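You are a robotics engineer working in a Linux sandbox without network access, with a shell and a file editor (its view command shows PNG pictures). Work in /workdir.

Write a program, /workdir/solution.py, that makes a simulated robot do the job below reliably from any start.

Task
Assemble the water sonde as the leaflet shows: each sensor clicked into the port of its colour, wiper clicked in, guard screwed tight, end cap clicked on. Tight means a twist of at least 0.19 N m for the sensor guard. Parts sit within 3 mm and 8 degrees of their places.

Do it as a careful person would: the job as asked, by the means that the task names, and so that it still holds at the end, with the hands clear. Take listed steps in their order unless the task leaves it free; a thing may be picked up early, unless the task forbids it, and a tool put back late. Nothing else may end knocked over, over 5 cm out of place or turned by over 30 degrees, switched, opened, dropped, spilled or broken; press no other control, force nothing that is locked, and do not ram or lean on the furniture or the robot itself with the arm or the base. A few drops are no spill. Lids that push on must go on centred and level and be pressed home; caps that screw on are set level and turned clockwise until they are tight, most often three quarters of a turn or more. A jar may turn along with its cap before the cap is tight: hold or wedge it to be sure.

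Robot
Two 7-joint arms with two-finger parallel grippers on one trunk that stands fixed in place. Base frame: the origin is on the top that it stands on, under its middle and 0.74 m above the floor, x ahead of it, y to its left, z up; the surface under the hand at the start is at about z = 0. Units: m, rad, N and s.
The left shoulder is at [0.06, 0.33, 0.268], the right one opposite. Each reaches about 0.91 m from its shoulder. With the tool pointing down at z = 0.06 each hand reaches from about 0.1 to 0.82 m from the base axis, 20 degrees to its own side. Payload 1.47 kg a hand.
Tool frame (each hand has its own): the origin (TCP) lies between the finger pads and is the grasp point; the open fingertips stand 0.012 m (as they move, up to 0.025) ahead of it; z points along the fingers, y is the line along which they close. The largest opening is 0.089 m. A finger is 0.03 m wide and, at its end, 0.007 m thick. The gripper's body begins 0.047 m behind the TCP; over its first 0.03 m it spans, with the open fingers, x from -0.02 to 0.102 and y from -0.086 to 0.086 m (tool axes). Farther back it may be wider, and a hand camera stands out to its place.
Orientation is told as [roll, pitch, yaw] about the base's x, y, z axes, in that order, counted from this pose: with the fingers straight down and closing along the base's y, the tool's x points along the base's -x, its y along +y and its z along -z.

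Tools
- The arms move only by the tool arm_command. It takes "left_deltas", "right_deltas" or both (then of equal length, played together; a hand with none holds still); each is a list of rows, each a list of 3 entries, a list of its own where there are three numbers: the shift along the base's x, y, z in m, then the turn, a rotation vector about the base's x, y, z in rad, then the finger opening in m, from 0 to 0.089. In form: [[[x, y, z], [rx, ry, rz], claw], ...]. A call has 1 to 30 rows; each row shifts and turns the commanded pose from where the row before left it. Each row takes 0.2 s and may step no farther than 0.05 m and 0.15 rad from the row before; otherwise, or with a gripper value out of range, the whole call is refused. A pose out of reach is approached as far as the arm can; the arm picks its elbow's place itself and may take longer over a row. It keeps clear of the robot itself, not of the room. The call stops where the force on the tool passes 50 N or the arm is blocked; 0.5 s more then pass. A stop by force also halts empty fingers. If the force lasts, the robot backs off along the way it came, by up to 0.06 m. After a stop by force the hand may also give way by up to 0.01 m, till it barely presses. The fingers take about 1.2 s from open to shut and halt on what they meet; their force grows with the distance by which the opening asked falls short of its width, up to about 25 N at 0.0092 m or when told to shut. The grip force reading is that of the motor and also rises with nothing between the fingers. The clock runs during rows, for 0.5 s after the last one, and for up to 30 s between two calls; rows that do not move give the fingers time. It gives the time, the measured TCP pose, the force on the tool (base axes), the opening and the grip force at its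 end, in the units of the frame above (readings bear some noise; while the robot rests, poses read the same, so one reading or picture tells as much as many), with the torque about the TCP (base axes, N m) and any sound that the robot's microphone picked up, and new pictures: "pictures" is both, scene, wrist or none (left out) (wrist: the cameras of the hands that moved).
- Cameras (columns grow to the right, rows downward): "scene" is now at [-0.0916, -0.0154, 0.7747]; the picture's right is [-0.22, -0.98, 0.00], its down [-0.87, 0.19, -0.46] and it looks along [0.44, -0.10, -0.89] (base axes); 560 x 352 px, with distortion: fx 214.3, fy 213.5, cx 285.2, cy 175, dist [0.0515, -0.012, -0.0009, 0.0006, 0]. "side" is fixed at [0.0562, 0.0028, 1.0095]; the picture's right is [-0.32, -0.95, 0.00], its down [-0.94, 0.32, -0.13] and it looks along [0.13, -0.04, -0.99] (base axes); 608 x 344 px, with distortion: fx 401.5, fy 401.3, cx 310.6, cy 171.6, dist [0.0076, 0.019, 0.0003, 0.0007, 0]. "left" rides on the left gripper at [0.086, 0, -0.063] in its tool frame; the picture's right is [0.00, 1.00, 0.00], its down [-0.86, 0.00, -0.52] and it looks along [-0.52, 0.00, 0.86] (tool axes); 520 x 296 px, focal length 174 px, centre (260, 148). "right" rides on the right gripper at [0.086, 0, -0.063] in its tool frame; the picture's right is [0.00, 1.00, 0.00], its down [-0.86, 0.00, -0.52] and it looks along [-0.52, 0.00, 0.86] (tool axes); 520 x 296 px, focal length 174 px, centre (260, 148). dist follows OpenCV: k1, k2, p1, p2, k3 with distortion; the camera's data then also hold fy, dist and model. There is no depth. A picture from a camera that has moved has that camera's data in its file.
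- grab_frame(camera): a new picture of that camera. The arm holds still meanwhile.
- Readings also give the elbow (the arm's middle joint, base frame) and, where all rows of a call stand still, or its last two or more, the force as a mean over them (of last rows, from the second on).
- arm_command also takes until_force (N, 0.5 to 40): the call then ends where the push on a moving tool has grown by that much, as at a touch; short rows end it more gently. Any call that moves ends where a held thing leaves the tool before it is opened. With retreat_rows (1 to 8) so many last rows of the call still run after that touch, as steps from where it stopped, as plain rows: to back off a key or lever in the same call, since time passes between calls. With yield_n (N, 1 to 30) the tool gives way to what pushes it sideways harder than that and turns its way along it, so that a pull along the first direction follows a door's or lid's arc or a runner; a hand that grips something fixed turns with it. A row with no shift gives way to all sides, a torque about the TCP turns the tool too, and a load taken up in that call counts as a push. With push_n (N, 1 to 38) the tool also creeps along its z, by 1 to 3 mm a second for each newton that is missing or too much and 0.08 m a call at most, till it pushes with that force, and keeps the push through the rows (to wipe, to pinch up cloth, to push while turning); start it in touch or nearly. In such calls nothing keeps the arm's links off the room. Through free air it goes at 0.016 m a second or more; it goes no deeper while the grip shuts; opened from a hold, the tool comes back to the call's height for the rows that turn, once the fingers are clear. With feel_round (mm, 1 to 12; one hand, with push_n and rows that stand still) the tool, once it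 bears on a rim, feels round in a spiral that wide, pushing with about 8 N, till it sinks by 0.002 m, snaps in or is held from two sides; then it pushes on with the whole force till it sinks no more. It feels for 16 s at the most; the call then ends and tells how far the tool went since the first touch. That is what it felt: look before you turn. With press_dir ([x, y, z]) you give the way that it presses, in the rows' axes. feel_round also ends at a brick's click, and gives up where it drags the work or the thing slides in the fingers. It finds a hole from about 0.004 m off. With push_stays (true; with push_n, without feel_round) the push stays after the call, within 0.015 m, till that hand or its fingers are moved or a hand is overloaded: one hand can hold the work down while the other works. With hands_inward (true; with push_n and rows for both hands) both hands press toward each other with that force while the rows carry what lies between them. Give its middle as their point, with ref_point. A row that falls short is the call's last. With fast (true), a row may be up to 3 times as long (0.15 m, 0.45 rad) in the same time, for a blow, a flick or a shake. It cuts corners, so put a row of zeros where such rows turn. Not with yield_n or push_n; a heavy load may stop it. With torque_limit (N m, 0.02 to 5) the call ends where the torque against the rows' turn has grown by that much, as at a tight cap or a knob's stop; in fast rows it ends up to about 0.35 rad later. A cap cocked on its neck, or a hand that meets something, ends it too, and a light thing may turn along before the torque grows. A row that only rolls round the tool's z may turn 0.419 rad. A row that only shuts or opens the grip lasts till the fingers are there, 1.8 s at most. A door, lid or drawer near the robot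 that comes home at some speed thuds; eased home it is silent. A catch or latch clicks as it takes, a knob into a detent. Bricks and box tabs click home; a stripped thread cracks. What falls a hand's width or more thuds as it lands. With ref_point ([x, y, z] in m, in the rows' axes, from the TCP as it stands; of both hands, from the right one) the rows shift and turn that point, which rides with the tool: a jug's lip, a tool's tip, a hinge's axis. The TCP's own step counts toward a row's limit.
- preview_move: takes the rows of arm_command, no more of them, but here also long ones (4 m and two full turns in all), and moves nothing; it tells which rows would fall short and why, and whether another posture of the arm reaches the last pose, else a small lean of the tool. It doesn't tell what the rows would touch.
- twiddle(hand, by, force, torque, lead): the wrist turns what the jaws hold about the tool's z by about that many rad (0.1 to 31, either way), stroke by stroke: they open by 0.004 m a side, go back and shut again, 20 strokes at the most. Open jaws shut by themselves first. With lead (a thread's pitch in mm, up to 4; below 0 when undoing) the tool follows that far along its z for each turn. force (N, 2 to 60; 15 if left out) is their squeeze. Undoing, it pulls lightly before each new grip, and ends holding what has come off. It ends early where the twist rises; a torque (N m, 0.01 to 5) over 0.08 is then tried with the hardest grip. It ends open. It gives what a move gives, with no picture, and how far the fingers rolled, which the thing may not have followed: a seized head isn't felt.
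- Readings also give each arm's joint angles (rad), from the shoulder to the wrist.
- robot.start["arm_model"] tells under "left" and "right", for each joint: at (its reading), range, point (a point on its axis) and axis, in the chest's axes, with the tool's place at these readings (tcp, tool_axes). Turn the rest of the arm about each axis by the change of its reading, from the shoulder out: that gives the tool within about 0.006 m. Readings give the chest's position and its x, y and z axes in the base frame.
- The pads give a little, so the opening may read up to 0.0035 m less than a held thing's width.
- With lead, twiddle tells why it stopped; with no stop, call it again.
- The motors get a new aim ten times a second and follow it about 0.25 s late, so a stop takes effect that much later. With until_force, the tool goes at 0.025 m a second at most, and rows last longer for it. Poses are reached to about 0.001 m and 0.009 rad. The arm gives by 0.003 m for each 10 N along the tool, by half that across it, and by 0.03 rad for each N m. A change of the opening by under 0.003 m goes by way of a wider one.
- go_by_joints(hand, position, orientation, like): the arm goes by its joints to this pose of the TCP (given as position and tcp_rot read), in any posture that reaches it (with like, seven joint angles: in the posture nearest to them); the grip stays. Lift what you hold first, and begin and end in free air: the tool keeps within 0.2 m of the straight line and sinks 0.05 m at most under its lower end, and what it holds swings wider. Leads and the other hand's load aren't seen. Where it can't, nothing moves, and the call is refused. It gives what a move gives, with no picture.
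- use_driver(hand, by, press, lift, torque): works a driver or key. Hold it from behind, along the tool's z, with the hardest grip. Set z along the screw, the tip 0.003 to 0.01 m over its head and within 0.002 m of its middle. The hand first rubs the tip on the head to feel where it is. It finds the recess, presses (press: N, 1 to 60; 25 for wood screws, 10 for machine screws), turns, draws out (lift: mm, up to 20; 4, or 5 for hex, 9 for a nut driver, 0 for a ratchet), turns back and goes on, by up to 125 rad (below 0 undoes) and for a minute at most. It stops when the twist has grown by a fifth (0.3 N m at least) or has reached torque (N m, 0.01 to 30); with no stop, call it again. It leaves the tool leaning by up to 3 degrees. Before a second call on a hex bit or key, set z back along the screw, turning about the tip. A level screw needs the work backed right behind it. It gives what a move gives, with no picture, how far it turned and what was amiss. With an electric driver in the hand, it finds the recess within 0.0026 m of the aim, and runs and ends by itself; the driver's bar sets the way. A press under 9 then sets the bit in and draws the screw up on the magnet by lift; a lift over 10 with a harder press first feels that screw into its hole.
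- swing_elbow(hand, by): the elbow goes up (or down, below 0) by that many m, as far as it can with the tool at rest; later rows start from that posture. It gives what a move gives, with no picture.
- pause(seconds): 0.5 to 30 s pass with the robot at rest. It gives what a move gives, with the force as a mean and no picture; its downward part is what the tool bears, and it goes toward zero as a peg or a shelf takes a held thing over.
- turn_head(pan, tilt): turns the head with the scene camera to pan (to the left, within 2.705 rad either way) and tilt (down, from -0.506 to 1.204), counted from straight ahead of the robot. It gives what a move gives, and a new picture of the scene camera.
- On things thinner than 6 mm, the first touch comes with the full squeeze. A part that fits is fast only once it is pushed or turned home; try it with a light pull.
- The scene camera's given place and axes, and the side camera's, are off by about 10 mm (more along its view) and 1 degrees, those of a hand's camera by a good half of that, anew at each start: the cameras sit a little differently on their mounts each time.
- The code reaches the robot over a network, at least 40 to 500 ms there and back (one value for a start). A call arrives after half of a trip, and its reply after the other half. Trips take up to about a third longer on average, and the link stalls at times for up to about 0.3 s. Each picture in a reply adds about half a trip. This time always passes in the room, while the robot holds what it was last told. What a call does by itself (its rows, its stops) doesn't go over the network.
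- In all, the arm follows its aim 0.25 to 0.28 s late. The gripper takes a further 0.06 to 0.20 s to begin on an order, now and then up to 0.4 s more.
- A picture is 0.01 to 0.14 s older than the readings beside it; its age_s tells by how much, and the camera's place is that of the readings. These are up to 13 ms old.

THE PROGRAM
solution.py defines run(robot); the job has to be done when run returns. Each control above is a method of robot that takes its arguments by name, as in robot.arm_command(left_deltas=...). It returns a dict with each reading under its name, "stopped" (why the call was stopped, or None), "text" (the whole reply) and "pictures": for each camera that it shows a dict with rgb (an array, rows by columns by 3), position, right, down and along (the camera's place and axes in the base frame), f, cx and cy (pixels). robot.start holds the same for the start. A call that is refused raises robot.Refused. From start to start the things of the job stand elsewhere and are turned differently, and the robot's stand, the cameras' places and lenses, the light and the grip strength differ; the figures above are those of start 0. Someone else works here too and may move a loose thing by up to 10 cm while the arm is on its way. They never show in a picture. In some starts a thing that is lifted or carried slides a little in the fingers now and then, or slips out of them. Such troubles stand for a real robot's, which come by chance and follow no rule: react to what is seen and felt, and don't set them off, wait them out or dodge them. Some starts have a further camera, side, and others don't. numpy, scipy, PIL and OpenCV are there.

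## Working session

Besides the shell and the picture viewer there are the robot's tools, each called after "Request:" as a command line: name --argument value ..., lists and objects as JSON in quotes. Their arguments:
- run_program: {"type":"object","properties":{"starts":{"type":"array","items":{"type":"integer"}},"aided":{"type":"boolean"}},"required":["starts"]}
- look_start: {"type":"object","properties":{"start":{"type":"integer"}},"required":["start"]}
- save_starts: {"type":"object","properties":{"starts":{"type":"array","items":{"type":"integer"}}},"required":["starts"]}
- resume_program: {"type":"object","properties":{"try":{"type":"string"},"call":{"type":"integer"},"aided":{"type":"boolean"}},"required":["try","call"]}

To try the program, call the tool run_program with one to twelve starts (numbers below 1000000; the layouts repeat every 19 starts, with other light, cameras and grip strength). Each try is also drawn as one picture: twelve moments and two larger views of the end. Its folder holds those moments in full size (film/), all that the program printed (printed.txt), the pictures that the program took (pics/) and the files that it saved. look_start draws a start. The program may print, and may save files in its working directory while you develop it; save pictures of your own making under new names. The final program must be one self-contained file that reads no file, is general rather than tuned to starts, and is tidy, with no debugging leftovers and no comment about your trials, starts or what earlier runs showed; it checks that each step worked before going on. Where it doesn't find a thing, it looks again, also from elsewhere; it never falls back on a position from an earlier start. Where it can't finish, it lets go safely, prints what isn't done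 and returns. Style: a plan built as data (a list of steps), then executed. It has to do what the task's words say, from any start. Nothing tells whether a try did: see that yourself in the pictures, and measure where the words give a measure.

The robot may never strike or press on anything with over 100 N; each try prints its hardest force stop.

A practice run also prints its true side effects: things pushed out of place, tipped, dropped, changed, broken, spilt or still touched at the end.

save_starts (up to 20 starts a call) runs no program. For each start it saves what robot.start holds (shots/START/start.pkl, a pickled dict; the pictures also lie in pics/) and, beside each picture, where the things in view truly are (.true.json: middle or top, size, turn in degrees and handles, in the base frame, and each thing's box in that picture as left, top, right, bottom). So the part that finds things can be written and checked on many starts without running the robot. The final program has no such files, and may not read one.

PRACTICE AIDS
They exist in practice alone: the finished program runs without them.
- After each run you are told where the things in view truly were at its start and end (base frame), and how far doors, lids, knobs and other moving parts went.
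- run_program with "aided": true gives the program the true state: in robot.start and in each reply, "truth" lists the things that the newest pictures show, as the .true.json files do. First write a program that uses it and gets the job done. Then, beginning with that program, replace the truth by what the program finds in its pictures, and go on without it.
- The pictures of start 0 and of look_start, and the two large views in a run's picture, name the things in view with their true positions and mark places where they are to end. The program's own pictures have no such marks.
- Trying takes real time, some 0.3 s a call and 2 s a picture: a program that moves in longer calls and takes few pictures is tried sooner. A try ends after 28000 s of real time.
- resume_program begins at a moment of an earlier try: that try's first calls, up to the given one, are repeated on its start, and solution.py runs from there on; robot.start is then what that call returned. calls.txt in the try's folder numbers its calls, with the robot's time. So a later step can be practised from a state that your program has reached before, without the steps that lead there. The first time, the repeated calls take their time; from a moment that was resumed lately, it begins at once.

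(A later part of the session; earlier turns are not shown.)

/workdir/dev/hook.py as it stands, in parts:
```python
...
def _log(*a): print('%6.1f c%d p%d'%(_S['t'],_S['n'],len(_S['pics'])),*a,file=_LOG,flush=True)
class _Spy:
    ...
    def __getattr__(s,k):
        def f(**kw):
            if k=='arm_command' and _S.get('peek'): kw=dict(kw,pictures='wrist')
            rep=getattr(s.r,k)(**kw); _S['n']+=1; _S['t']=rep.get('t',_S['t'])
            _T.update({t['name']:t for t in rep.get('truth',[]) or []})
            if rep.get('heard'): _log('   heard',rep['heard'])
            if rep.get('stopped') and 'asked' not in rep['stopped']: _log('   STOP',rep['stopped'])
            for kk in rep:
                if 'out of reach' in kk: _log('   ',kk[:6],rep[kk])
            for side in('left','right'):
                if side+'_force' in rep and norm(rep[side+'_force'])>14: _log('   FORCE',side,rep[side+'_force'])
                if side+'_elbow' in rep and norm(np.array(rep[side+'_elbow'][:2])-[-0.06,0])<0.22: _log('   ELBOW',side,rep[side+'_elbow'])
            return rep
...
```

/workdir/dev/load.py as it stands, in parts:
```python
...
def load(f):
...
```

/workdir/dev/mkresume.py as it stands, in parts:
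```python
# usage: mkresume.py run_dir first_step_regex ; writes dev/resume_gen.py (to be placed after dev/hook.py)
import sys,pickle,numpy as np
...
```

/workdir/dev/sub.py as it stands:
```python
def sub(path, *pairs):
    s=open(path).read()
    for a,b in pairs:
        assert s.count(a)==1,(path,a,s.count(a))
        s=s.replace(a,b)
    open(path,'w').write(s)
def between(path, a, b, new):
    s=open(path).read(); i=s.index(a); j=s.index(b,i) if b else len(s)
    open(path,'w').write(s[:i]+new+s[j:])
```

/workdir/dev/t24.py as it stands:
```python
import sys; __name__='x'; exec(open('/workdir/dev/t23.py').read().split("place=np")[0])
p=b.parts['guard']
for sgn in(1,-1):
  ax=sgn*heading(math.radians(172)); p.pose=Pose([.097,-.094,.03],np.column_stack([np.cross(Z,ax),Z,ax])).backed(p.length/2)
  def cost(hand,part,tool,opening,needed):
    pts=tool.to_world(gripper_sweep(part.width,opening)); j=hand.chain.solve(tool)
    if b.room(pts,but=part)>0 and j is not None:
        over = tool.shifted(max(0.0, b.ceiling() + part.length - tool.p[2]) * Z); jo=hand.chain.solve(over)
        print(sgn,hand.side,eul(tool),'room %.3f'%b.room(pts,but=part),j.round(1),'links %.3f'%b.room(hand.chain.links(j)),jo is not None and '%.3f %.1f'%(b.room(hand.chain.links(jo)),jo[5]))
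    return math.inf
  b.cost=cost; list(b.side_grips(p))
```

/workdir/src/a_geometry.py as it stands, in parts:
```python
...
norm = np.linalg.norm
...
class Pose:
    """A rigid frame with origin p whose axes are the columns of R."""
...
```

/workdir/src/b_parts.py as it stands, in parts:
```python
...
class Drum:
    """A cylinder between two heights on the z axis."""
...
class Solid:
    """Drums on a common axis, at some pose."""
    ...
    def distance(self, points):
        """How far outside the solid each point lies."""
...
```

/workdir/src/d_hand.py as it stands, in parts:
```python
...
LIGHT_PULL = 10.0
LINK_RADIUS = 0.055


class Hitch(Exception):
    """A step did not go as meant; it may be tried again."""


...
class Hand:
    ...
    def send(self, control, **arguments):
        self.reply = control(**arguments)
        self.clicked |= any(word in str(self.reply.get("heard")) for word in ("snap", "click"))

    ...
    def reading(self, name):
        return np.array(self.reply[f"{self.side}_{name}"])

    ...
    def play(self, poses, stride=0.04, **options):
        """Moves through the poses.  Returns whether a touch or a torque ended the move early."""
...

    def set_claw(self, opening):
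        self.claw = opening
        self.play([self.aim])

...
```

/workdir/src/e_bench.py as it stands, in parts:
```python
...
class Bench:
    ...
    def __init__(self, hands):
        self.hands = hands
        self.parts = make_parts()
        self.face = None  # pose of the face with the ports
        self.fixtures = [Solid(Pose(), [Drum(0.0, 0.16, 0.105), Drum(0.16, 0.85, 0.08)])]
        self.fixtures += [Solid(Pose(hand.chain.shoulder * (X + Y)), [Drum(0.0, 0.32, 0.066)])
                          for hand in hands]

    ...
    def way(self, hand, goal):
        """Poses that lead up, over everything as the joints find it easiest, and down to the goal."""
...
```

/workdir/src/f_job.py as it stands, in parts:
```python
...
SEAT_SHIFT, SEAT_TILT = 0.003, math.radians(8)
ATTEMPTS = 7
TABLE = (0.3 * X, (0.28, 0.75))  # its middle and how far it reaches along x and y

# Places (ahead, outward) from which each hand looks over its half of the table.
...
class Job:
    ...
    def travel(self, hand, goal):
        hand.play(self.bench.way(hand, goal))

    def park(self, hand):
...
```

```bash
cd /workdir; cat > /tmp/e.py <<'E'
exec(open('dev/sub.py').read())
sub('src/f_job.py',('''        hand.play(self.bench.way(hand, goal))
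''','''        way = self.bench.way(hand, goal)
        for first in range(0, len(way), LEG):
            hand.play(way[first:first + LEG])
            hand.mind_elbow()
'''),('''ATTEMPTS = 7
''','''ATTEMPTS = 7
LEG = 8  # poses of a way that are played in one go
'''))
sub('src/d_hand.py',('''    def set_claw(self''','''    def mind_elbow(self):
        """Raises the elbow if it has sunk toward the mast."""
        if MAST.distance(self.reading("elbow")[None])[0] < ELBOW_ROOM:
            with contextlib.suppress(self.robot.Refused):
                self.send(self.robot.swing_elbow, hand=self.side, by=0.1)

    def set_claw(self'''),('''LINK_RADIUS = 0.055
''','''LINK_RADIUS = 0.055
ELBOW_ROOM = 0.17
MAST = Solid(Pose(-0.04 * X), [Drum(0.0, 0.85, 0.06)])  # it carries the head
MAST_FOOT = Solid(Pose(0.01 * X), [Drum(0.0, 0.13, 0.072)])
'''))
sub('src/e_bench.py',('''        self.fixtures = [Solid(Pose(), [Drum(0.0, 0.16, 0.105), Drum(0.16, 0.85, 0.08)])]
''','''        self.fixtures = [MAST, MAST_FOOT]
'''))
sub('dev/hook.py',('''            rep=getattr(s.r,k)(**kw); ''','''            try: rep=getattr(s.r,k)(**kw)
            except s.r.Refused as e: _log('   REFUSED',k,e); raise
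            if k=='swing_elbow': h=kw['hand']; _log('   SWING',_S['last'][h+'_elbow'],rep[h+'_elbow'],(np.array(rep[h+'_position'])-_S['last'][h+'_position'])*1e3,np.array(rep[h+'_joint angles']),'%.1fs'%(rep['t']-_S['t']))
            if 'left_elbow' in rep: _S['last']=rep
            '''))
E
python /tmp/e.py; sed -i 's/radians(172)/radians(82)/' dev/t24.py; OMP_NUM_THREADS=1 python dev/t24.py | head; cp -r src /tmp/src_new; (OMP_NUM_THREADS=1 python dev/t8.py > /tmp/t8_new.txt 2>&1; tail -n 19 /tmp/t8_new.txt | sed 's/|gr.*|gu/|gu/' | cut -c1-150); dev/build.sh dev/hook.py dev/resume_gen.py
```

```text
1 left [  0. -17.  82.] room 0.005 [ 1.5  0.4  0.   2.1 -0.1  0.9 -0.1] links 0.060 0.058 1.7
1 left [ 18. -16.  77.] room 0.009 [ 1.4  0.4  0.   2.   0.2  1.1 -0.5] links 0.094 0.103 1.8
-1 left [  0. -17.  82.] room 0.001 [ 1.5  0.4  0.   2.1 -0.1  0.9 -0.1] links 0.061 0.059 1.7
-1 left [  0. -32.  82.] room 0.002 [ 1.5  0.6  0.   1.9 -0.1  1.3 -0.1] links 0.054 0.050 2.0
-1 left [ 18. -16.  77.] room 0.006 [ 1.4  0.4  0.   2.   0.2  1.1 -0.5] links 0.095 0.103 1.8
-1 left [ 20. -30.  72.] room 0.002 [ 1.4  0.6  0.   1.8  0.1  1.4 -0.4] links 0.085 0.089 2.1
-1 left [-20. -30.  92.] room 0.002 [ 1.6  0.6  0.   1.9 -0.3  1.3  0.2] links 0.019 0.013 2.0
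009_start3 |guard NONE |en r0 [ -165]>[ -135] 2s
010_start0 |gu r0 [ -165]>[ -90] 2s |en r0 [ 0 -23 150]>[ 0 -23 -135] 4s
010_start10 |guard NONE |en r0 [ 180]>[ -135] 2s
010_start11 |gu r0 [ -165]>[ -90] 1s |en r0 [-10 -27 123]>[ 0 -11 -135] 3s
010_start26 |gu r0 [ -165]>[ -90] 2s |en r0 [ 0 -23 -150]>[ 0 -23 -120] 4s
010_start33 |gu r0 [ 180]>[ -90] 2s |en r0 [ -20 -22 -172]>[ 0 -23 -135] 5s
010_start4 |gu r0 [ -105]>[ -90] 2s |en r0 [-19 -26 173]>[ 0 -23 -120] 5s
010_start8 |gu l0 [ 0 -11 165]>[ 0 -11 105] 4s |en r0 [ -150]>[ -120] 1s
010_start9 |gu r0 [ -135]>[ -90] 1s |en r0 [ -18 -11 -144]>[ 0 -23 -120] 4s
1798 solution.py
```

Request:
resume_program --try "020_start5" --call 318 --aided true

```text
start 5: the program ran to its end; ended at 1347 s after 180 calls; force stops 0; side effects: none; picture: runs/022_start5/film.png
truly, at the start (base frame, m): oxygen sensor middle [0.252, 0.238, 0.058], turned -90.0 degrees; turbidity sensor middle [0.252, 0.162, 0.055], turned -90.0 degrees; acidity sensor middle [0.252, 0.276, 0.052], turned -90.0 degrees; salinity sensor middle [0.252, 0.124, 0.049], turned -90.0 degrees; wiper middle [0.252, 0.193, 0.068], turned -90.0 degrees; sensor guard middle [0.274, -0.127, 0.069], turned 149.0 degrees; end cap middle [0.272, -0.283, 0.024], turned 33.0 degrees; sonde leaflet middle [0.577, 0.01, 0.133], turned -89.0 degrees; sonde body middle [0.252, 0.005, 0.059], turned -90.0 degrees; sonde kit board middle [0.307, 0.005, 0.013], turned -90.0 degrees
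truly, at the end (base frame, m): oxygen sensor middle [0.264, -0.007, 0.14], turned -90.0 degrees; turbidity sensor middle [0.264, 0.017, 0.137], turned 0.0 degrees; acidity sensor middle [0.24, 0.017, 0.134], turned -110.0 degrees; salinity sensor middle [0.24, -0.007, 0.131], turned -75.0 degrees; wiper middle [0.252, -0.002, 0.15], turned -89.0 degrees; sensor guard middle [0.097, -0.094, 0.03], turned 172.0 degrees; end cap middle [0.272, -0.283, 0.024], turned 33.0 degrees
While trying to set the guard on its thread: the left hand fell short: out of reach.
While trying to set the guard on its thread: the left hand fell short: out of reach.
While trying to set the guard on its thread: the left hand fell short: out of reach.
While trying to set the guard on its thread: the left hand fell short: out of reach.
While trying to set the guard on its thread: the left hand fell short: out of reach.
While trying to set the guard on its thread: the left hand fell short: out of reach.
While trying to set the guard on its thread: the left hand fell short: out of reach.
Not done: set the guard on its thread; screw the guard tight; click the end cap on; take the hands away.
```

```bash
cd /workdir; grep -v "see \|found" runs/022_start5/dev.log | head -12 | cut -c1-250
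```

```text
 802.1 c37 p10 set the guard on its thread
 867.5 c51 p13     left h row 16 (row 16: the arm would meet the other arm; short by 0.018 m and 0.035 rad)
 867.5 c51 p13 HITCH the left hand fell short: out of reach
 882.4 c57 p13 set the guard on its thread
 945.5 c72 p16     left h row 15 (row 15: the arm would meet the other arm; short by 0.003 m and 0.0 rad)
 945.5 c72 p16 HITCH the left hand fell short: out of reach
 960.5 c78 p16 set the guard on its thread
1022.6 c92 p19     left h row 16 (row 16: the arm would meet the other arm; short by 0.021 m and 0.052 rad)
1022.6 c92 p19 HITCH the left hand fell short: out of reach
1037.5 c98 p19 set the guard on its thread
1100.4 c113 p22     left h row 15 (row 15: the arm would meet the other arm; short by 0.004 m and 0.017 rad)
1100.4 c113 p22 HITCH the left hand fell short: out of reach
```

```bash
cd /workdir; cat > /tmp/e.py <<'E'
exec(open('dev/sub.py').read())
between('src/d_hand.py','ELBOW_ROOM = ','\n\nclass Hitch','''ELBOW_ROOM = 0.15
TRUNK = Solid(Pose(), [Drum(0.0, 0.16, 0.105), Drum(0.16, 0.85, 0.08)])
''')
sub('src/d_hand.py',('MAST.distance','TRUNK.distance'),('toward the mast','toward the trunk'))
sub('src/e_bench.py',('''        self.fixtures = [MAST, MAST_FOOT]
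        self.fixtures += [Solid(Pose(hand.chain.shoulder * (X + Y)), [Drum(0.0, 0.32, 0.066)])
                          for hand in hands]
''','''        self.fixtures = [TRUNK, *(Solid(Pose(hand.chain.shoulder), PEDESTAL) for hand in hands)]
'''))
sub('src/d_hand.py',('TRUNK = ','PEDESTAL = [Drum(-0.268, 0.052, 0.066)]  # of an arm, counted from its shoulder\nTRUNK = '))
E
python /tmp/e.py; dev/build.sh dev/hook.py
```

```text
1778 solution.py
```

Request:
run_program --starts '[402,403,409,407,417,399,408,410,413,400,401,405]'

```text
start 402: the program ran to its end; ended at 1432 s after 643 calls; force stops 0; side effects: none; picture: runs/023_start402/film.png
truly, at the start (base frame, m): oxygen sensor middle [0.302, 0.188, 0.058], turned -90.0 degrees; turbidity sensor middle [0.302, 0.112, 0.055], turned -90.0 degrees; acidity sensor middle [0.302, 0.226, 0.052], turned -90.0 degrees; salinity sensor middle [0.302, 0.074, 0.049], turned -90.0 degrees; wiper middle [0.302, 0.143, 0.068], turned -90.0 degrees; sensor guard middle [0.137, -0.183, 0.029], turned 85.0 degrees; end cap middle [0.397, -0.228, 0.024], turned 113.0 degrees; sonde body middle [0.302, -0.045, 0.059], turned -90.0 degrees; sonde kit board middle [0.357, -0.045, 0.013], turned -90.0 degrees; sonde leaflet middle [0.628, -0.042, 0.133], turned -92.0 degrees
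truly, at the end (base frame, m): oxygen sensor middle [0.314, -0.056, 0.14], turned -105.0 degrees; turbidity sensor middle [0.314, -0.033, 0.137], turned -180.0 degrees; acidity sensor middle [0.29, -0.033, 0.134], turned -105.0 degrees; salinity sensor middle [0.29, -0.056, 0.131], turned -75.0 degrees; wiper middle [0.302, -0.052, 0.15], turned -89.0 degrees; sensor guard middle [0.302, -0.045, 0.155], turned -18.0 degrees; end cap middle [0.302, -0.045, 0.222], turned 142.0 degrees
The sonde is assembled.

start 403: the program ran to its end; ended at 1297 s after 609 calls; force stops 0; side effects: none; picture: runs/023_start403/film.png
truly, at the start (base frame, m): oxygen sensor middle [0.252, 0.288, 0.058], turned -90.0 degrees; turbidity sensor middle [0.252, 0.212, 0.055], turned -90.0 degrees; acidity sensor middle [0.252, 0.326, 0.052], turned -90.0 degrees; salinity sensor middle [0.252, 0.174, 0.049], turned -90.0 degrees; wiper middle [0.252, 0.243, 0.068], turned -90.0 degrees; sensor guard middle [0.186, 0.171, 0.069], turned -2.0 degrees; end cap middle [0.242, -0.268, 0.021], turned -111.0 degrees; sonde leaflet middle [0.576, 0.036, 0.133], turned -91.0 degrees; sonde body middle [0.252, 0.055, 0.059], turned -90.0 degrees; sonde kit board middle [0.307, 0.055, 0.013], turned -90.0 degrees
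truly, at the end (base frame, m): oxygen sensor middle [0.264, 0.043, 0.14], turned 120.0 degrees; turbidity sensor middle [0.264, 0.066, 0.137], turned 0.0 degrees; acidity sensor middle [0.24, 0.066, 0.134], turned 120.0 degrees; salinity sensor middle [0.24, 0.043, 0.131], turned -135.0 degrees; wiper middle [0.252, 0.048, 0.15], turned -87.0 degrees; sensor guard middle [0.252, 0.055, 0.155], turned -62.0 degrees; end cap middle [0.252, 0.055, 0.222], turned -51.0 degrees
The sonde is assembled.

start 409: the program ran to its end; ended at 1113 s after 598 calls; force stops 0; side effects: none; picture: runs/023_start409/film.png
truly, at the start (base frame, m): oxygen sensor middle [0.302, 0.138, 0.058], turned -90.0 degrees; turbidity sensor middle [0.302, 0.062, 0.055], turned -90.0 degrees; acidity sensor middle [0.302, 0.176, 0.052], turned -90.0 degrees; salinity sensor middle [0.302, 0.024, 0.049], turned -90.0 degrees; wiper middle [0.302, 0.093, 0.068], turned -90.0 degrees; sensor guard middle [0.281, -0.496, 0.029], turned 177.0 degrees; end cap middle [0.339, -0.323, 0.024], turned -172.0 degrees; sonde body middle [0.302, -0.095, 0.059], turned -90.0 degrees; sonde kit board middle [0.357, -0.095, 0.013], turned -90.0 degrees; sonde leaflet middle [0.627, -0.095, 0.133], turned -90.0 degrees
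truly, at the end (base frame, m): oxygen sensor middle [0.314, -0.107, 0.14], turned -105.0 degrees; turbidity sensor middle [0.314, -0.083, 0.137], turned 0.0 degrees; acidity sensor middle [0.29, -0.083, 0.134], turned -105.0 degrees; salinity sensor middle [0.29, -0.107, 0.131], turned -75.0 degrees; wiper middle [0.302, -0.102, 0.15], turned -89.0 degrees; sensor guard middle [0.302, -0.095, 0.155], turned -161.0 degrees; end cap middle [0.302, -0.095, 0.222], turned -127.0 degrees; sonde body middle [0.302, -0.095, 0.059], turned -90.0 degrees
The sonde is assembled.

start 407: the program ran to its end; ended at 1236 s after 630 calls; force stops 0; side effects: none; picture: runs/023_start407/film.png
truly, at the start (base frame, m): oxygen sensor middle [0.302, 0.288, 0.058], turned -90.0 degrees; turbidity sensor middle [0.302, 0.212, 0.055], turned -90.0 degrees; acidity sensor middle [0.302, 0.326, 0.052], turned -90.0 degrees; salinity sensor middle [0.302, 0.174, 0.049], turned -90.0 degrees; wiper middle [0.302, 0.243, 0.068], turned -90.0 degrees; sensor guard middle [0.219, 0.212, 0.069], turned 139.0 degrees; end cap middle [0.398, -0.121, 0.024], turned 166.0 degrees; sonde leaflet middle [0.627, 0.055, 0.133], turned -90.0 degrees; sonde body middle [0.302, 0.055, 0.059], turned -90.0 degrees; sonde kit board middle [0.357, 0.055, 0.013], turned -90.0 degrees
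truly, at the end (base frame, m): oxygen sensor middle [0.314, 0.044, 0.14], turned -105.0 degrees; turbidity sensor middle [0.314, 0.067, 0.137], turned 1.0 degrees; acidity sensor middle [0.29, 0.067, 0.134], turned -103.0 degrees; salinity sensor middle [0.29, 0.044, 0.131], turned -59.0 degrees; wiper middle [0.302, 0.048, 0.15], turned -89.0 degrees; sensor guard middle [0.302, 0.055, 0.155], turned 85.0 degrees; end cap middle [0.302, 0.055, 0.222], turned -163.0 degrees
The sonde is assembled.

start 417: the program ran to its end; ended at 1159 s after 565 calls; force stops 0; side effects: none; picture: runs/023_start417/film.png
truly, at the start (base frame, m): oxygen sensor middle [0.302, 0.338, 0.058], turned -90.0 degrees; turbidity sensor middle [0.302, 0.262, 0.055], turned -90.0 degrees; acidity sensor middle [0.302, 0.376, 0.052], turned -90.0 degrees; salinity sensor middle [0.302, 0.224, 0.049], turned -90.0 degrees; wiper middle [0.302, 0.293, 0.068], turned -90.0 degrees; sensor guard middle [0.39, -0.063, 0.069], turned 135.0 degrees; end cap middle [0.218, -0.139, 0.024], turned 160.0 degrees; sonde leaflet middle [0.631, 0.113, 0.133], turned -91.0 degrees; sonde body middle [0.302, 0.105, 0.059], turned -90.0 degrees; sonde kit board middle [0.357, 0.105, 0.013], turned -90.0 degrees
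truly, at the end (base frame, m): oxygen sensor middle [0.314, 0.093, 0.14], turned 105.0 degrees; turbidity sensor middle [0.314, 0.117, 0.137], turned 0.0 degrees; acidity sensor middle [0.29, 0.117, 0.134], turned 105.0 degrees; salinity sensor middle [0.29, 0.093, 0.131], turned -60.0 degrees; wiper middle [0.302, 0.098, 0.15], turned -89.0 degrees; sensor guard middle [0.302, 0.105, 0.155], turned -180.0 degrees; end cap middle [0.302, 0.105, 0.222], turned 175.0 degrees; sonde body middle [0.302, 0.105, 0.059], turned -90.0 degrees; sonde kit board middle [0.357, 0.105, 0.013], turned -90.0 degrees
The sonde is assembled.

start 399: the program ran to its end; ended at 1081 s after 590 calls; force stops 0; side effects: none; picture: runs/023_start399/film.png
truly, at the start (base frame, m): oxygen sensor middle [0.252, 0.138, 0.058], turned -90.0 degrees; turbidity sensor middle [0.252, 0.062, 0.055], turned -90.0 degrees; acidity sensor middle [0.252, 0.176, 0.052], turned -90.0 degrees; salinity sensor middle [0.252, 0.024, 0.049], turned -90.0 degrees; wiper middle [0.252, 0.093, 0.068], turned -90.0 degrees; sensor guard middle [0.27, -0.255, 0.069], turned 87.0 degrees; end cap middle [0.188, -0.384, 0.024], turned -56.0 degrees; sonde body middle [0.252, -0.095, 0.059], turned -90.0 degrees; sonde leaflet middle [0.582, -0.09, 0.133], turned -89.0 degrees; sonde kit board middle [0.307, -0.095, 0.013], turned -90.0 degrees
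truly, at the end (base frame, m): oxygen sensor middle [0.264, -0.107, 0.14], turned -105.0 degrees; turbidity sensor middle [0.264, -0.083, 0.137], turned 0.0 degrees; acidity sensor middle [0.24, -0.083, 0.134], turned -105.0 degrees; salinity sensor middle [0.24, -0.107, 0.131], turned -75.0 degrees; wiper middle [0.252, -0.102, 0.15], turned -88.0 degrees; sensor guard middle [0.252, -0.095, 0.155], turned 165.0 degrees; end cap middle [0.252, -0.095, 0.222], turned -14.0 degrees; sonde body middle [0.252, -0.095, 0.059], turned -90.0 degrees
While trying to click the end cap on: the end cap is no longer where it was.
The sonde is assembled.

start 408: the program ran to its end; ended at 1150 s after 568 calls; force stops 0; side effects: none; picture: runs/023_start408/film.png
truly, at the start (base frame, m): oxygen sensor middle [0.302, 0.288, 0.058], turned -90.0 degrees; turbidity sensor middle [0.302, 0.212, 0.055], turned -90.0 degrees; acidity sensor middle [0.302, 0.326, 0.052], turned -90.0 degrees; salinity sensor middle [0.302, 0.174, 0.049], turned -90.0 degrees; wiper middle [0.302, 0.243, 0.068], turned -90.0 degrees; sensor guard middle [0.333, -0.097, 0.069], turned 126.0 degrees; end cap middle [0.204, -0.193, 0.022], turned 55.0 degrees; sonde leaflet middle [0.626, 0.026, 0.133], turned -91.0 degrees; sonde body middle [0.302, 0.055, 0.059], turned -90.0 degrees; sonde kit board middle [0.357, 0.055, 0.013], turned -90.0 degrees
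truly, at the end (base frame, m): oxygen sensor middle [0.313, 0.043, 0.14], turned -105.0 degrees; turbidity sensor middle [0.314, 0.067, 0.137], turned 0.0 degrees; acidity sensor middle [0.29, 0.067, 0.134], turned -103.0 degrees; salinity sensor middle [0.29, 0.043, 0.131], turned -60.0 degrees; wiper middle [0.302, 0.048, 0.15], turned -89.0 degrees; sensor guard middle [0.302, 0.055, 0.155], turned -163.0 degrees; end cap middle [0.302, 0.055, 0.222], turned 53.0 degrees
The sonde is assembled.

start 410: the program ran to its end; ended at 1093 s after 571 calls; force stops 0; side effects: none; picture: runs/023_start410/film.png
truly, at the start (base frame, m): oxygen sensor middle [0.252, 0.138, 0.058], turned -90.0 degrees; turbidity sensor middle [0.252, 0.062, 0.055], turned -90.0 degrees; acidity sensor middle [0.252, 0.176, 0.052], turned -90.0 degrees; salinity sensor middle [0.252, 0.024, 0.049], turned -90.0 degrees; wiper middle [0.252, 0.093, 0.068], turned -90.0 degrees; sensor guard middle [0.322, -0.291, 0.069], turned -180.0 degrees; end cap middle [0.205, -0.416, 0.021], turned 152.0 degrees; sonde leaflet middle [0.577, -0.095, 0.133], turned -90.0 degrees; sonde body middle [0.252, -0.095, 0.059], turned -90.0 degrees; sonde kit board middle [0.307, -0.095, 0.013], turned -90.0 degrees
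truly, at the end (base frame, m): oxygen sensor middle [0.264, -0.107, 0.14], turned -105.0 degrees; turbidity sensor middle [0.264, -0.083, 0.137], turned 0.0 degrees; acidity sensor middle [0.241, -0.083, 0.134], turned -105.0 degrees; salinity sensor middle [0.241, -0.107, 0.131], turned -60.0 degrees; wiper middle [0.252, -0.102, 0.15], turned -88.0 degrees; sensor guard middle [0.252, -0.095, 0.155], turned -102.0 degrees; end cap middle [0.252, -0.095, 0.222], turned -104.0 degrees
The sonde is assembled.

start 413: the program ran to its end; ended at 1142 s after 568 calls; force stops 0; side effects: none; picture: runs/023_start413/film.png
truly, at the start (base frame, m): oxygen sensor middle [0.302, 0.188, 0.058], turned -90.0 degrees; turbidity sensor middle [0.302, 0.112, 0.055], turned -90.0 degrees; acidity sensor middle [0.302, 0.226, 0.052], turned -90.0 degrees; salinity sensor middle [0.302, 0.074, 0.049], turned -90.0 degrees; wiper middle [0.302, 0.143, 0.068], turned -90.0 degrees; sensor guard middle [0.368, -0.315, 0.069], turned 100.0 degrees; end cap middle [0.201, -0.236, 0.021], turned -169.0 degrees; sonde body middle [0.302, -0.045, 0.059], turned -90.0 degrees; sonde kit board middle [0.357, -0.045, 0.013], turned -90.0 degrees; sonde leaflet middle [0.633, -0.032, 0.133], turned -90.0 degrees
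truly, at the end (base frame, m): oxygen sensor middle [0.314, -0.057, 0.14], turned -105.0 degrees; turbidity sensor middle [0.314, -0.033, 0.137], turned 0.0 degrees; acidity sensor middle [0.29, -0.033, 0.134], turned -105.0 degrees; salinity sensor middle [0.29, -0.057, 0.131], turned -75.0 degrees; wiper middle [0.302, -0.052, 0.15], turned -88.0 degrees; sensor guard middle [0.302, -0.045, 0.155], turned -163.0 degrees; end cap middle [0.302, -0.045, 0.222], turned -139.0 degrees
The sonde is assembled.

start 400: the program ran to its end; ended at 1147 s after 569 calls; force stops 0; side effects: none; picture: runs/023_start400/film.png
truly, at the start (base frame, m): oxygen sensor middle [0.302, 0.288, 0.058], turned -90.0 degrees; turbidity sensor middle [0.302, 0.212, 0.055], turned -90.0 degrees; acidity sensor middle [0.302, 0.326, 0.052], turned -90.0 degrees; salinity sensor middle [0.302, 0.174, 0.049], turned -90.0 degrees; wiper middle [0.302, 0.243, 0.068], turned -90.0 degrees; sensor guard middle [0.257, -0.113, 0.069], turned 91.0 degrees; end cap middle [0.4, -0.126, 0.024], turned -51.0 degrees; sonde leaflet middle [0.632, 0.044, 0.133], turned -91.0 degrees; sonde body middle [0.302, 0.055, 0.059], turned -90.0 degrees; sonde kit board middle [0.357, 0.055, 0.013], turned -90.0 degrees
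truly, at the end (base frame, m): oxygen sensor middle [0.314, 0.043, 0.14], turned -105.0 degrees; turbidity sensor middle [0.314, 0.067, 0.137], turned 0.0 degrees; acidity sensor middle [0.291, 0.067, 0.134], turned -105.0 degrees; salinity sensor middle [0.291, 0.043, 0.131], turned -60.0 degrees; wiper middle [0.302, 0.048, 0.15], turned -88.0 degrees; sensor guard middle [0.302, 0.055, 0.155], turned 125.0 degrees; end cap middle [0.302, 0.055, 0.222], turned -21.0 degrees
The sonde is assembled.

start 401: the program ran to its end; ended at 1122 s after 573 calls; force stops 0; side effects: none; picture: runs/023_start401/film.png
truly, at the start (base frame, m): oxygen sensor middle [0.302, 0.238, 0.058], turned -90.0 degrees; turbidity sensor middle [0.302, 0.162, 0.055], turned -90.0 degrees; acidity sensor middle [0.302, 0.276, 0.052], turned -90.0 degrees; salinity sensor middle [0.302, 0.124, 0.049], turned -90.0 degrees; wiper middle [0.302, 0.193, 0.068], turned -90.0 degrees; sensor guard middle [0.332, -0.123, 0.069], turned 36.0 degrees; end cap middle [0.259, -0.273, 0.024], turned 121.0 degrees; sonde body middle [0.302, 0.005, 0.059], turned -90.0 degrees; sonde kit board middle [0.357, 0.005, 0.013], turned -90.0 degrees; sonde leaflet middle [0.627, 0.005, 0.133], turned -90.0 degrees
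truly, at the end (base frame, m): oxygen sensor middle [0.314, -0.006, 0.14], turned -105.0 degrees; turbidity sensor middle [0.314, 0.017, 0.137], turned 0.0 degrees; acidity sensor middle [0.29, 0.017, 0.134], turned -105.0 degrees; salinity sensor middle [0.29, -0.006, 0.131], turned -75.0 degrees; wiper middle [0.302, -0.002, 0.15], turned -90.0 degrees; sensor guard middle [0.302, 0.005, 0.155], turned 87.0 degrees; end cap middle [0.302, 0.005, 0.222], turned 165.0 degrees
The sonde is assembled.

start 405: the program ran to its end; ended at 1008 s after 561 calls; force stops 0; side effects: none; picture: runs/023_start405/film.png
truly, at the start (base frame, m): oxygen sensor middle [0.302, 0.238, 0.058], turned -90.0 degrees; turbidity sensor middle [0.302, 0.162, 0.055], turned -90.0 degrees; acidity sensor middle [0.302, 0.276, 0.052], turned -90.0 degrees; salinity sensor middle [0.302, 0.124, 0.049], turned -90.0 degrees; wiper middle [0.302, 0.193, 0.068], turned -90.0 degrees; sensor guard middle [0.225, -0.138, 0.069], turned 50.0 degrees; end cap middle [0.36, -0.166, 0.024], turned -96.0 degrees; sonde leaflet middle [0.632, 0.019, 0.133], turned -90.0 degrees; sonde body middle [0.302, 0.005, 0.059], turned -90.0 degrees; sonde kit board middle [0.357, 0.005, 0.013], turned -90.0 degrees
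truly, at the end (base frame, m): oxygen sensor middle [0.313, -0.007, 0.14], turned -105.0 degrees; turbidity sensor middle [0.313, 0.017, 0.137], turned 0.0 degrees; acidity sensor middle [0.29, 0.017, 0.134], turned -105.0 degrees; salinity sensor middle [0.29, -0.007, 0.131], turned -75.0 degrees; wiper middle [0.302, -0.002, 0.15], turned -90.0 degrees; sensor guard middle [0.302, 0.005, 0.155], turned 86.0 degrees; end cap middle [0.302, 0.005, 0.222], turned -66.0 degrees
The sonde is assembled.
```

```bash
cd /workdir; rm -rf src_run023; cp -r src src_run023; cat src/*.py > dev/good_run023.py; for d in runs/023_*; do echo "${d#runs/023_start} $(grep -h 'stroke' $d/dev.log | cut -c18-140 | tr '\n' ' ')"; done; grep "SWING\|REFUSED\|FORCE\|FEEL\|FAST\|thud\|crack" runs/023_*/dev.log | cut -c15-190
```

```text
399  stroke left 12.5 rad [ -0.3 -21.7  19.7  24.3  27.   30. ] None 
400  stroke right 12.5 rad [  0.7 -17.   17.7  24.   28.   31.7] None 
401  stroke right 12.5 rad [ -1.  -19.3  21.7  22.    9.7  29.7] None 
402   stroke left 12.6 rad [ -0.  -15.   23.   26.3  18.   28.7  39. ] None 
403   stroke right 12.5 rad [  4.3 -23.3  24.3  27.7  28.3  36.3] None 
405  stroke right 12.5 rad [  1.  -18.   14.3  23.   28.7  31.7] None 
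407   stroke right 12.4 rad [ -1.3 -15.   21.3  26.3  30.3] None 
408  stroke right 12.4 rad [ -3.3 -17.3  19.   23.3  28.3] None 
409   stroke left 12.5 rad [ -1.7 -19.7  24.3  23.3  28.7] None 
410  stroke left 12.5 rad [ -1.7 -21.   21.   23.3  28.   30.7] None 
413  stroke left 12.4 rad [ -1.  -19.   22.7  24.7  30. ] None 
417  stroke right 12.6 rad [  1.7 -17.7  22.7  22.3  24.3  29.7  33. ] None 
399/dev.log: 138.7 c74 p19    SWING [-0.1017, -0.204, 0.4855] [-0.1017, -0.204, 0.4855] [0. 0. 0.] [-0.7 -0.9 -0.1  2.9  0.1  1.4  0.5] 0.9s
399/dev.log: 933.0 c512 p97    SWING [-0.1049, -0.2032, 0.4818] [-0.1049, -0.2032, 0.4818] [0.  0.1 0.1] [-0.7 -0.9 -0.1  2.9  0.1  1.4  0.6] 0.9s
400/dev.log: 331.9 c163 p43    SWING [-0.1078, 0.1888, 0.4712] [-0.1203, 0.2784, 0.4977] [-0.1 -0.1 -0.2] [-0.2 -0.9  0.2  2.8  0.2  1.2  0.6] 1.5s
400/dev.log:1088.7 c541 p108    SWING [-0.1318, 0.1759, 0.4369] [-0.1646, 0.334, 0.4619] [ 0.   0.1 -0.4] [ 0.  -1.   0.   2.6  0.4  1.5  1.8] 1.6s
401/dev.log: 306.8 c155 p41    SWING [-0.1155, 0.1946, 0.4643] [-0.1149, 0.3449, 0.5098] [-0.3  0.1 -0.4] [ 0.1 -0.8  0.1  2.8  0.1  1.1  0.7] 1.5s
401/dev.log: 773.4 c396 p96   FEEL [-1.1 -1.5 17.4] F [-0.1 -0.2 -1.7] at [299.   5. 173.] tilt 2.3
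402/dev.log:  67.8 c32 p8    SWING [-0.0212, 0.223, 0.5367] [0.0693, 0.274, 0.5582] [-0.2 -0.3  0. ] [-0.5 -0.1  1.7  2.2  0.1  0.9  1.7] 1.6s
402/dev.log: 170.1 c80 p22    SWING [-0.0124, 0.2219, 0.5337] [0.0294, 0.247, 0.552] [-0.1 -0.1 -0.1] [-0.6 -0.2  1.7  2.2  0.3  0.9  1.5] 1.3s
403/dev.log: 333.6 c156 p40    SWING [-0.1029, 0.1861, 0.4725] [-0.1319, 0.2688, 0.4869] [-0.1  0.2 -0.1] [-0.3 -0.9  0.1  2.8  0.2  1.4  0.8] 1.4s
403/dev.log:1237.9 c581 p116    SWING [-0.1241, 0.1883, 0.4511] [-0.1457, 0.2317, 0.4603] [0.5 0.4 0.2] [-0.4 -1.   0.1  2.5  0.4  1.7  1.2] 1.3s
403/dev.log:1261.6 c594 p118    FORCE right [-0.4, -3.0, 20.4]
405/dev.log: 292.3 c156 p41    SWING [-0.1185, 0.1937, 0.4644] [-0.1172, 0.3281, 0.5085] [0.  0.3 0.7] [ 0.  -0.8  0.2  2.8  0.1  1.1  0.7] 1.3s
407/dev.log: 157.2 c78 p21    SWING [-0.077, 0.2163, 0.5076] [-0.092, 0.2856, 0.5232] [-0.5 -0.5  0.1] [-0.2 -0.7  0.2  2.6  0.1  1.3 -0. ] 1.3s
407/dev.log: 881.1 c451 p108   FEEL [ 0.3 -0.   3.5] F [ 0.  -0.9 -1.1] at [302.  55. 159.] tilt 0.2
408/dev.log: 334.9 c165 p44    SWING [-0.1057, 0.1969, 0.4726] [-0.1195, 0.2793, 0.4982] [-0.5 -0.5 -0.2] [-0.2 -0.9  0.2  2.8  0.2  1.2  0.6] 1.4s
408/dev.log:1093.0 c540 p109    SWING [-0.109, 0.1836, 0.4638] [-0.1256, 0.209, 0.4679] [-0.2  0.  -0.5] [-0.5 -1.   0.2  2.5  0.5  1.7  1.1] 1.2s
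410/dev.log: 145.7 c74 p19    SWING [-0.1358, -0.1668, 0.4212] [-0.1662, -0.2176, 0.4261] [-0.2  0.2 -0.4] [-0.5 -1.2  0.   3.   0.   1.3  0.8] 1.1s
413/dev.log:  61.2 c32 p8    SWING [-0.0155, 0.2264, 0.5361] [0.0254, 0.2522, 0.5548] [-0.4 -0.1 -0.2] [-0.5 -0.2  1.6  2.2  0.3  0.9  1.5] 1.2s
417/dev.log: 192.9 c93 p26    SWING [-0.1042, 0.1987, 0.4784] [-0.1065, 0.2024, 0.4797] [0.  0.  0.1] [-0.5 -0.9  0.6  2.9  0.5  1.2  0.5] 2.0s
417/dev.log: 327.0 c157 p41    SWING [-0.0806, 0.1871, 0.4906] [-0.0999, 0.2419, 0.5039] [-0.3  0.1 -0.1] [-0.4 -0.8  0.2  2.8  0.2  1.2  0.6] 1.4s
417/dev.log:1103.0 c538 p106    SWING [-0.1306, 0.1767, 0.4324] [-0.1436, 0.2035, 0.4387] [ 0.   0.1 -0.1] [-0.5 -1.1  0.2  2.6  0.5  1.7  1.5] 1.2s
```

```bash
cd /workdir; sed -n '/set the guard/,/screw the/p' runs/023_start401/dev.log | grep -v there | cut -c8-170;  sed -n '/set the guard/,/screw the/p' runs/023_start407/dev.log | grep -v "there\|see" | cut -c8-170; sed -n '/click the end cap/,$p' runs/023_start403/dev.log | grep -v "there\|see" | cut -c8-170; grep -h TAKEN runs/023*/dev.log | cut -c17-130
```

```text
c359 p87 set the guard on its thread
c370 p90   see guard 0.70 0.70 0.20 at [ 331. -123.   68.] tilt 1.1
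c370 p90   found guard at [ 332. -122.   69.] tilt 0.0
c385 p94   grasp right rot [   0.2   -0.1 -134.6] q [ 0.1 -0.3  0.6  2.6  0.2  0.8 -0.3] open 0.0585 foot [  0.2   0.  106.5] F [-0.1  0.   0.3] at [ 333. -123.   
c393 p96   inspect q0.57/0.74 foot moved [ 0.   0.  -2.2] rot -3.8  at [296.  10. 287.] tilt 0.3
c395 p96   put True [-6.1  4.1 97.3] F [ 0.9 -0.2 -2.3] at [295.  10. 253.] tilt 0.3
c396 p96   FEEL [-1.1 -1.5 17.4] F [-0.1 -0.2 -1.7] at [299.   5. 173.] tilt 2.3
c403 p98   inspect q0.56/0.69 foot moved [ 0.4 -0.  -1.5] rot -3.2  at [301.   5. 286.] tilt 0.3
c409 p98   put True [ 1.  -0.5  2.9] F [ 2.2 -0.9 -1.7] at [303.   5. 159.] tilt 0.1
c411 p98 screw the guard tight
c411 p99 set the guard on its thread
c421 p102   found guard at [411. 226.  69.] tilt 0.0
c436 p106   grasp left rot [  0.1   0.1 165.7] q [ 0.2 -0.2  0.1  2.6  0.   0.7  0. ] open 0.0592 foot [ -0.1  -0.  105.9] F [-1.1 -0.2  0.4] at [411. 225.  69.] t
c444 p108   inspect q0.82/0.82 foot moved [-0.2  0.  -0.5] rot -0.4  at [304.  59. 287.] tilt 0.2
c450 p108   put True [ 0.8 -1.1 11.2] F [-0.2  0.5 -2.6] at [302.  55. 167.] tilt 0.3
c451 p108    STOP stopped in row 3 (left hand): it sank and bears again, or is held from two sides; the commanded pose is now the measured one
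c451 p108   FEEL [ 0.3 -0.   3.5] F [ 0.  -0.9 -1.1] at [302.  55. 159.] tilt 0.2
c453 p108 screw the guard tight
c550 p109 click the end cap on
c561 p112   found end cap at [ 242. -269.   21.] tilt 17.1
c576 p116   grasp right rot [ -18.6  -21.6 -173.1] q [-0.  -0.2  0.   2.9  0.4  0.9 -0.3] open 0.022 foot [10.5  0.  42.3] F [0.1 0.9 0.7] at [ 243. -269.   21.] t
c581 p116    ELBOW left [-0.1241, 0.1883, 0.4511]
c581 p116    SWING [-0.1241, 0.1883, 0.4511] [-0.1457, 0.2317, 0.4603] [0.5 0.4 0.2] [-0.4 -1.   0.1  2.5  0.4  1.7  1.2] 1.3s
c582 p116     left h row 1
c588 p118   inspect q0.77/0.56 foot moved [-1.4 -0.  -0.2] rot 1.1  at [252.  54. 254.] tilt 0.3
c594 p118    heard snap
c594 p118    FORCE right [-0.4, -3.0, 20.4]
c594 p118   put False [ 0.4  1.9 -2.6] F [-0.4 -3.  20.4] at [252.  56. 220.] tilt 0.2
c607 p121   seat q0.86 end cap [-0.   0.  -0.9] at [252.  54. 222.] tilt 1.4
c607 p121 take the hands away
c609 p121 END
  inspect q0.72/0.38 foot moved [ 2.1  0.  -1. ] rot -0.1 TAKEN at [ 350. -119.  291.] tilt 38.7
```

```bash
cd /workdir; python - <<'E'
import pickle,numpy as np,glob
np.set_printoptions(precision=1,suppress=True)
pics,ev,cal,face=pickle.load(open('runs/023_start401/dev.pkl','rb'))
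for i in list(range(84,99)): print(i,pics[i][1],[g[0]*1e3 for g in pics[i][2]])
# deviation of the parked hand from home in all runs
for f in sorted(glob.glob('runs/023*/dev.pkl')):
    pics,ev,cal,face=pickle.load(open(f,'rb')); out=[]
    for k,s in((0,1),(1,-1)):
        d=np.array([np.linalg.norm(p[2][k][0]-[.36,.45*s,.3]) for p in pics])*1e3; d[d>30]=0
        out.append('%.1f@%d'%(d.max(),d.argmax()))
    print(f[14:17],*out,end=' | ')
E
sed -n 384,396p runs/023_start401/calls.txt
```

```text
84 left [array([303.3,  10.8, 251.7]), array([ 354. , -447.3,  300.5])]
85 left [array([297.9,   9.6, 250.2]), array([ 354. , -447.3,  300.5])]
86 left [array([297. ,   5.3, 250.6]), array([ 354. , -447.3,  300.5])]
87 right [array([357.5, 448.5, 295.8]), array([ 320.8, -118.5,  168.2])]
88 right [array([357.5, 448.5, 295.8]), array([ 321.8, -120.3,  168.1])]
89 right [array([357.5, 448.5, 295.8]), array([ 327.2, -123.1,  168.5])]
90 right [array([357.5, 448.5, 295.8]), array([ 325.8, -118.6,  230.1])]
91 right [array([357.5, 448.5, 295.8]), array([ 325.6, -119.4,  184.4])]
92 right [array([357.5, 448.5, 295.8]), array([ 325.8, -119.7,  139.8])]
93 right [array([357.5, 448.5, 295.8]), array([ 332. , -122.7,  116.1])]
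94 left [array([455.4,  99.7, 342.8]), array([296. ,   9.7, 334.4])]
95 right [array([455.4,  99.7, 342.8]), array([296. ,   9.7, 334.4])]
96 left [array([459.9,  94.5, 339.2]), array([300.8,   4.8, 333.3])]
97 right [array([459.9,  94.5, 339.2]), array([300.8,   4.8, 333.3])]
98 left [array([305. ,  14.4, 252.8]), array([ 359.7, -449.9,  299.9])]
399 2.2@34 1.9@37 | 400 1.8@17 1.7@50 | 401 7.6@36 6.6@84 | 402 3.0@126 6.2@89 | 403 2.8@109 4.5@82 | 405 3.0@36 2.9@108 | 407 2.2@1 4.9@96 | 408 2.2@102 3.7@75 | 409 1.9@19 2.7@26 | 410 2.2@82 3.0@73 | 413 4.3@60 3.9@51 | 417 3.9@87 3.9@2 | 384 737.3 s grab_frame
385 739.3 s arm_command
386 741.1 s arm_command
387 745.1 s arm_command
388 748.6 s arm_command
389 750.6 s arm_command
390 750.8 s grab_frame
391 751.1 s grab_frame
392 753.9 s arm_command
393 755.8 s arm_command
394 760.5 s arm_command
395 762.1 s arm_command
396 773.4 s arm_command
```

```bash
cd /workdir; python - <<'E'
import pickle,numpy as np,glob
np.set_printoptions(precision=1,suppress=True)
for f in sorted(glob.glob('runs/01[89]*/dev.pkl')):
    pics,ev,cal,face=pickle.load(open(f,'rb')); out=[]
    for k,s in((0,1),(1,-1)):
        d=np.array([np.linalg.norm(p[2][k][0]-[.36,.45*s,.3]) for p in pics])*1e3; d[d>30]=0
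        out.append('%.1f'%(d.max()))
    print(f[14:17],*out,end=' | ')
for r in('401','402'):
  pics,ev,cal,face=pickle.load(open('runs/023_start%s/dev.pkl'%r,'rb'))
  for k,s in((0,1),(1,-1)):
    last=None; print('\n',r,k,end=': ')
    for i,p in enumerate(pics):
        d=(p[2][k][0]-[.36,.45*s,.3])*1e3
        if np.linalg.norm(d)<30 and (last is None or np.linalg.norm(d-last)>0.3): print(i,d.round().astype(int),end=' '); last=d
E
```

```text
304 4.6 5.8 | 305 3.8 5.0 | 306 6.1 3.4 | 307 2.9 3.9 | 308 4.5 5.4 | 309 2.7 4.4 | 310 3.1 5.0 | 311 3.1 4.7 | 312 5.1 4.8 | 313 3.8 2.9 | 322 5.0 3.8 | 326 2.8 5.2 | 307 2.4 2.6 | 308 3.3 3.6 | 312 2.7 3.5 | 314 3.9 6.1 | 
 401 0: 1 [-3 -2  2] 9 [ 2 -2  2] 17 [5 0 0] 36 [ 3  6 -3] 72 [0 0 0] 87 [-3 -2 -4] 101 [ 2  3 -1] 
 401 1: 0 [ 0 -1  0] 2 [ 3 -2 -4] 16 [-1  0  3] 24 [0 2 2] 39 [-1  4  3] 48 [-2  2  2] 60 [-2  3  0] 75 [-4  1 -1] 84 [-6  3  1] 98 [0 0 0] 110 [ 1  2 -1] 
 402 0: 1 [2 0 2] 9 [0 0 0] 23 [ 1 -1  2] 31 [-1  2  0] 50 [-1  0  0] 62 [ 1 -1  1] 74 [ 0  1 -1] 86 [-2  0  1] 98 [-2  1 -1] 114 [-1  0  0] 126 [ 0 -1 -3] 
 402 1: 0 [0 0 0] 2 [0 1 0] 16 [ 0 -1  0] 30 [ 0 -1  1] 38 [-1  0  0] 53 [-3  2 -2] 65 [-2  0 -2] 77 [-3  1 -3] 89 [-4  0 -4] 
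```

```bash
cd /workdir; python - <<'E'
import pickle,numpy as np,glob
from scipy.spatial.transform import Rotation as R
np.set_printoptions(precision=1,suppress=True)
H=np.diag([1.,-1,-1])
for f in sorted(glob.glob('runs/023*/dev.pkl')):
    pics,ev,cal,face=pickle.load(open(f,'rb')); out=[]
    for k,s in((0,1),(1,-1)):
        v=[R.from_matrix(p[2][k][1]@H.T).as_rotvec()*57.3 for p in pics if np.linalg.norm(p[2][k][0]-[.36,.45*s,.3])<.03]
        out.append(abs(np.array(v)).max(0))
    print(f[14:17],*out,end=' | ')
E
echo; grep -h "inspect" runs/023*/dev.log | grep -o "tilt.*" | sort | uniq -c | tr '\n' ' '; grep -h "put " runs/023*/dev.log | grep "1[56][0-9]\.\] tilt" | grep -v "15[0-2]\.\]" | cut -c18-100
```

```text
399 [0.2 0.4 0.5] [0.2 0.5 0.3] | 400 [0.2 0.1 0.2] [0.2 0.3 0.3] | 401 [0.3 0.2 0.2] [0.3 0.2 0.6] | 402 [0.2 0.4 0.3] [0.4 0.5 1.1] | 403 [0.2 0.1 1.5] [0.4 0.3 0.3] | 405 [0.3 0.3 0.2] [0.3 0.6 0.4] | 407 [0.3 0.1 0.3] [0.2 0.2 0.5] | 408 [0.3 0.2 0.3] [0.2 0.2 0.4] | 409 [0.2 0.3 0.5] [0.4 0.2 0.4] | 410 [0.2 0.2 0.8] [0.2 0.2 0.3] | 413 [0.2 0.5 0.2] [0.2 0.5 0.5] | 417 [0.3 0.1 1.4] [0.5 0.3 0.3] | 
      3 tilt 0.0      21 tilt 0.1       2 tilt 0.1 yaw -89       2 tilt 0.1 yaw -90      28 tilt 0.2       3 tilt 0.2 yaw -89       2 tilt 0.2 yaw -90      17 tilt 0.3       3 tilt 0.3 yaw -90       4 tilt 0.4       1 tilt 0.5       2 tilt 0.6       1 tilt 0.7       1 tilt 38.7       1 tilt 39.2  put True [ 0.5 -0.4  3.8] F [ 0.7  0.9 -2.8] at [252. -95. 159.] tilt 0.2
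 put True [-1.3  0.3  2.4] F [-0.6  0.4 -2.2] at [301.  55. 158.] tilt 0.4
 put True [ 1.  -0.5  2.9] F [ 2.2 -0.9 -1.7] at [303.   5. 159.] tilt 0.1
  put True [0.  0.1 4.5] F [ 1.   0.1 -2.4] at [302. -45. 160.] tilt 0.2
  put True [-0.3  1.   3.9] F [ 0.6 -0.6 -2.8] at [252.  55. 160.] tilt 0.2
 put True [ 0.6 -0.4  3.4] F [ 1.4  0.2 -3.4] at [303.   5. 159.] tilt 0.4
  put True [ 0.8 -1.1 11.2] F [-0.2  0.5 -2.6] at [302.  55. 167.] tilt 0.3
 put True [1.3 0.3 4. ] F [ 1.2  0.2 -1.9] at [303.  55. 159.] tilt 0.4
  put True [-0.5  0.2  5.2] F [ 0.3  0.2 -2.5] at [302. -94. 161.] tilt 0.2
 put True [-1.2  1.   3.9] F [-4.8  1.4 -1.8] at [251. -94. 159.] tilt 0.1
 put True [-0.2  1.   3.8] F [-2.6  3.  -1.8] at [302. -44. 160.] tilt 0.3
 put True [-1.   0.6  3.5] F [-0.2 -0.6 -2.3] at [301. 105. 159.] tilt 0.7
```

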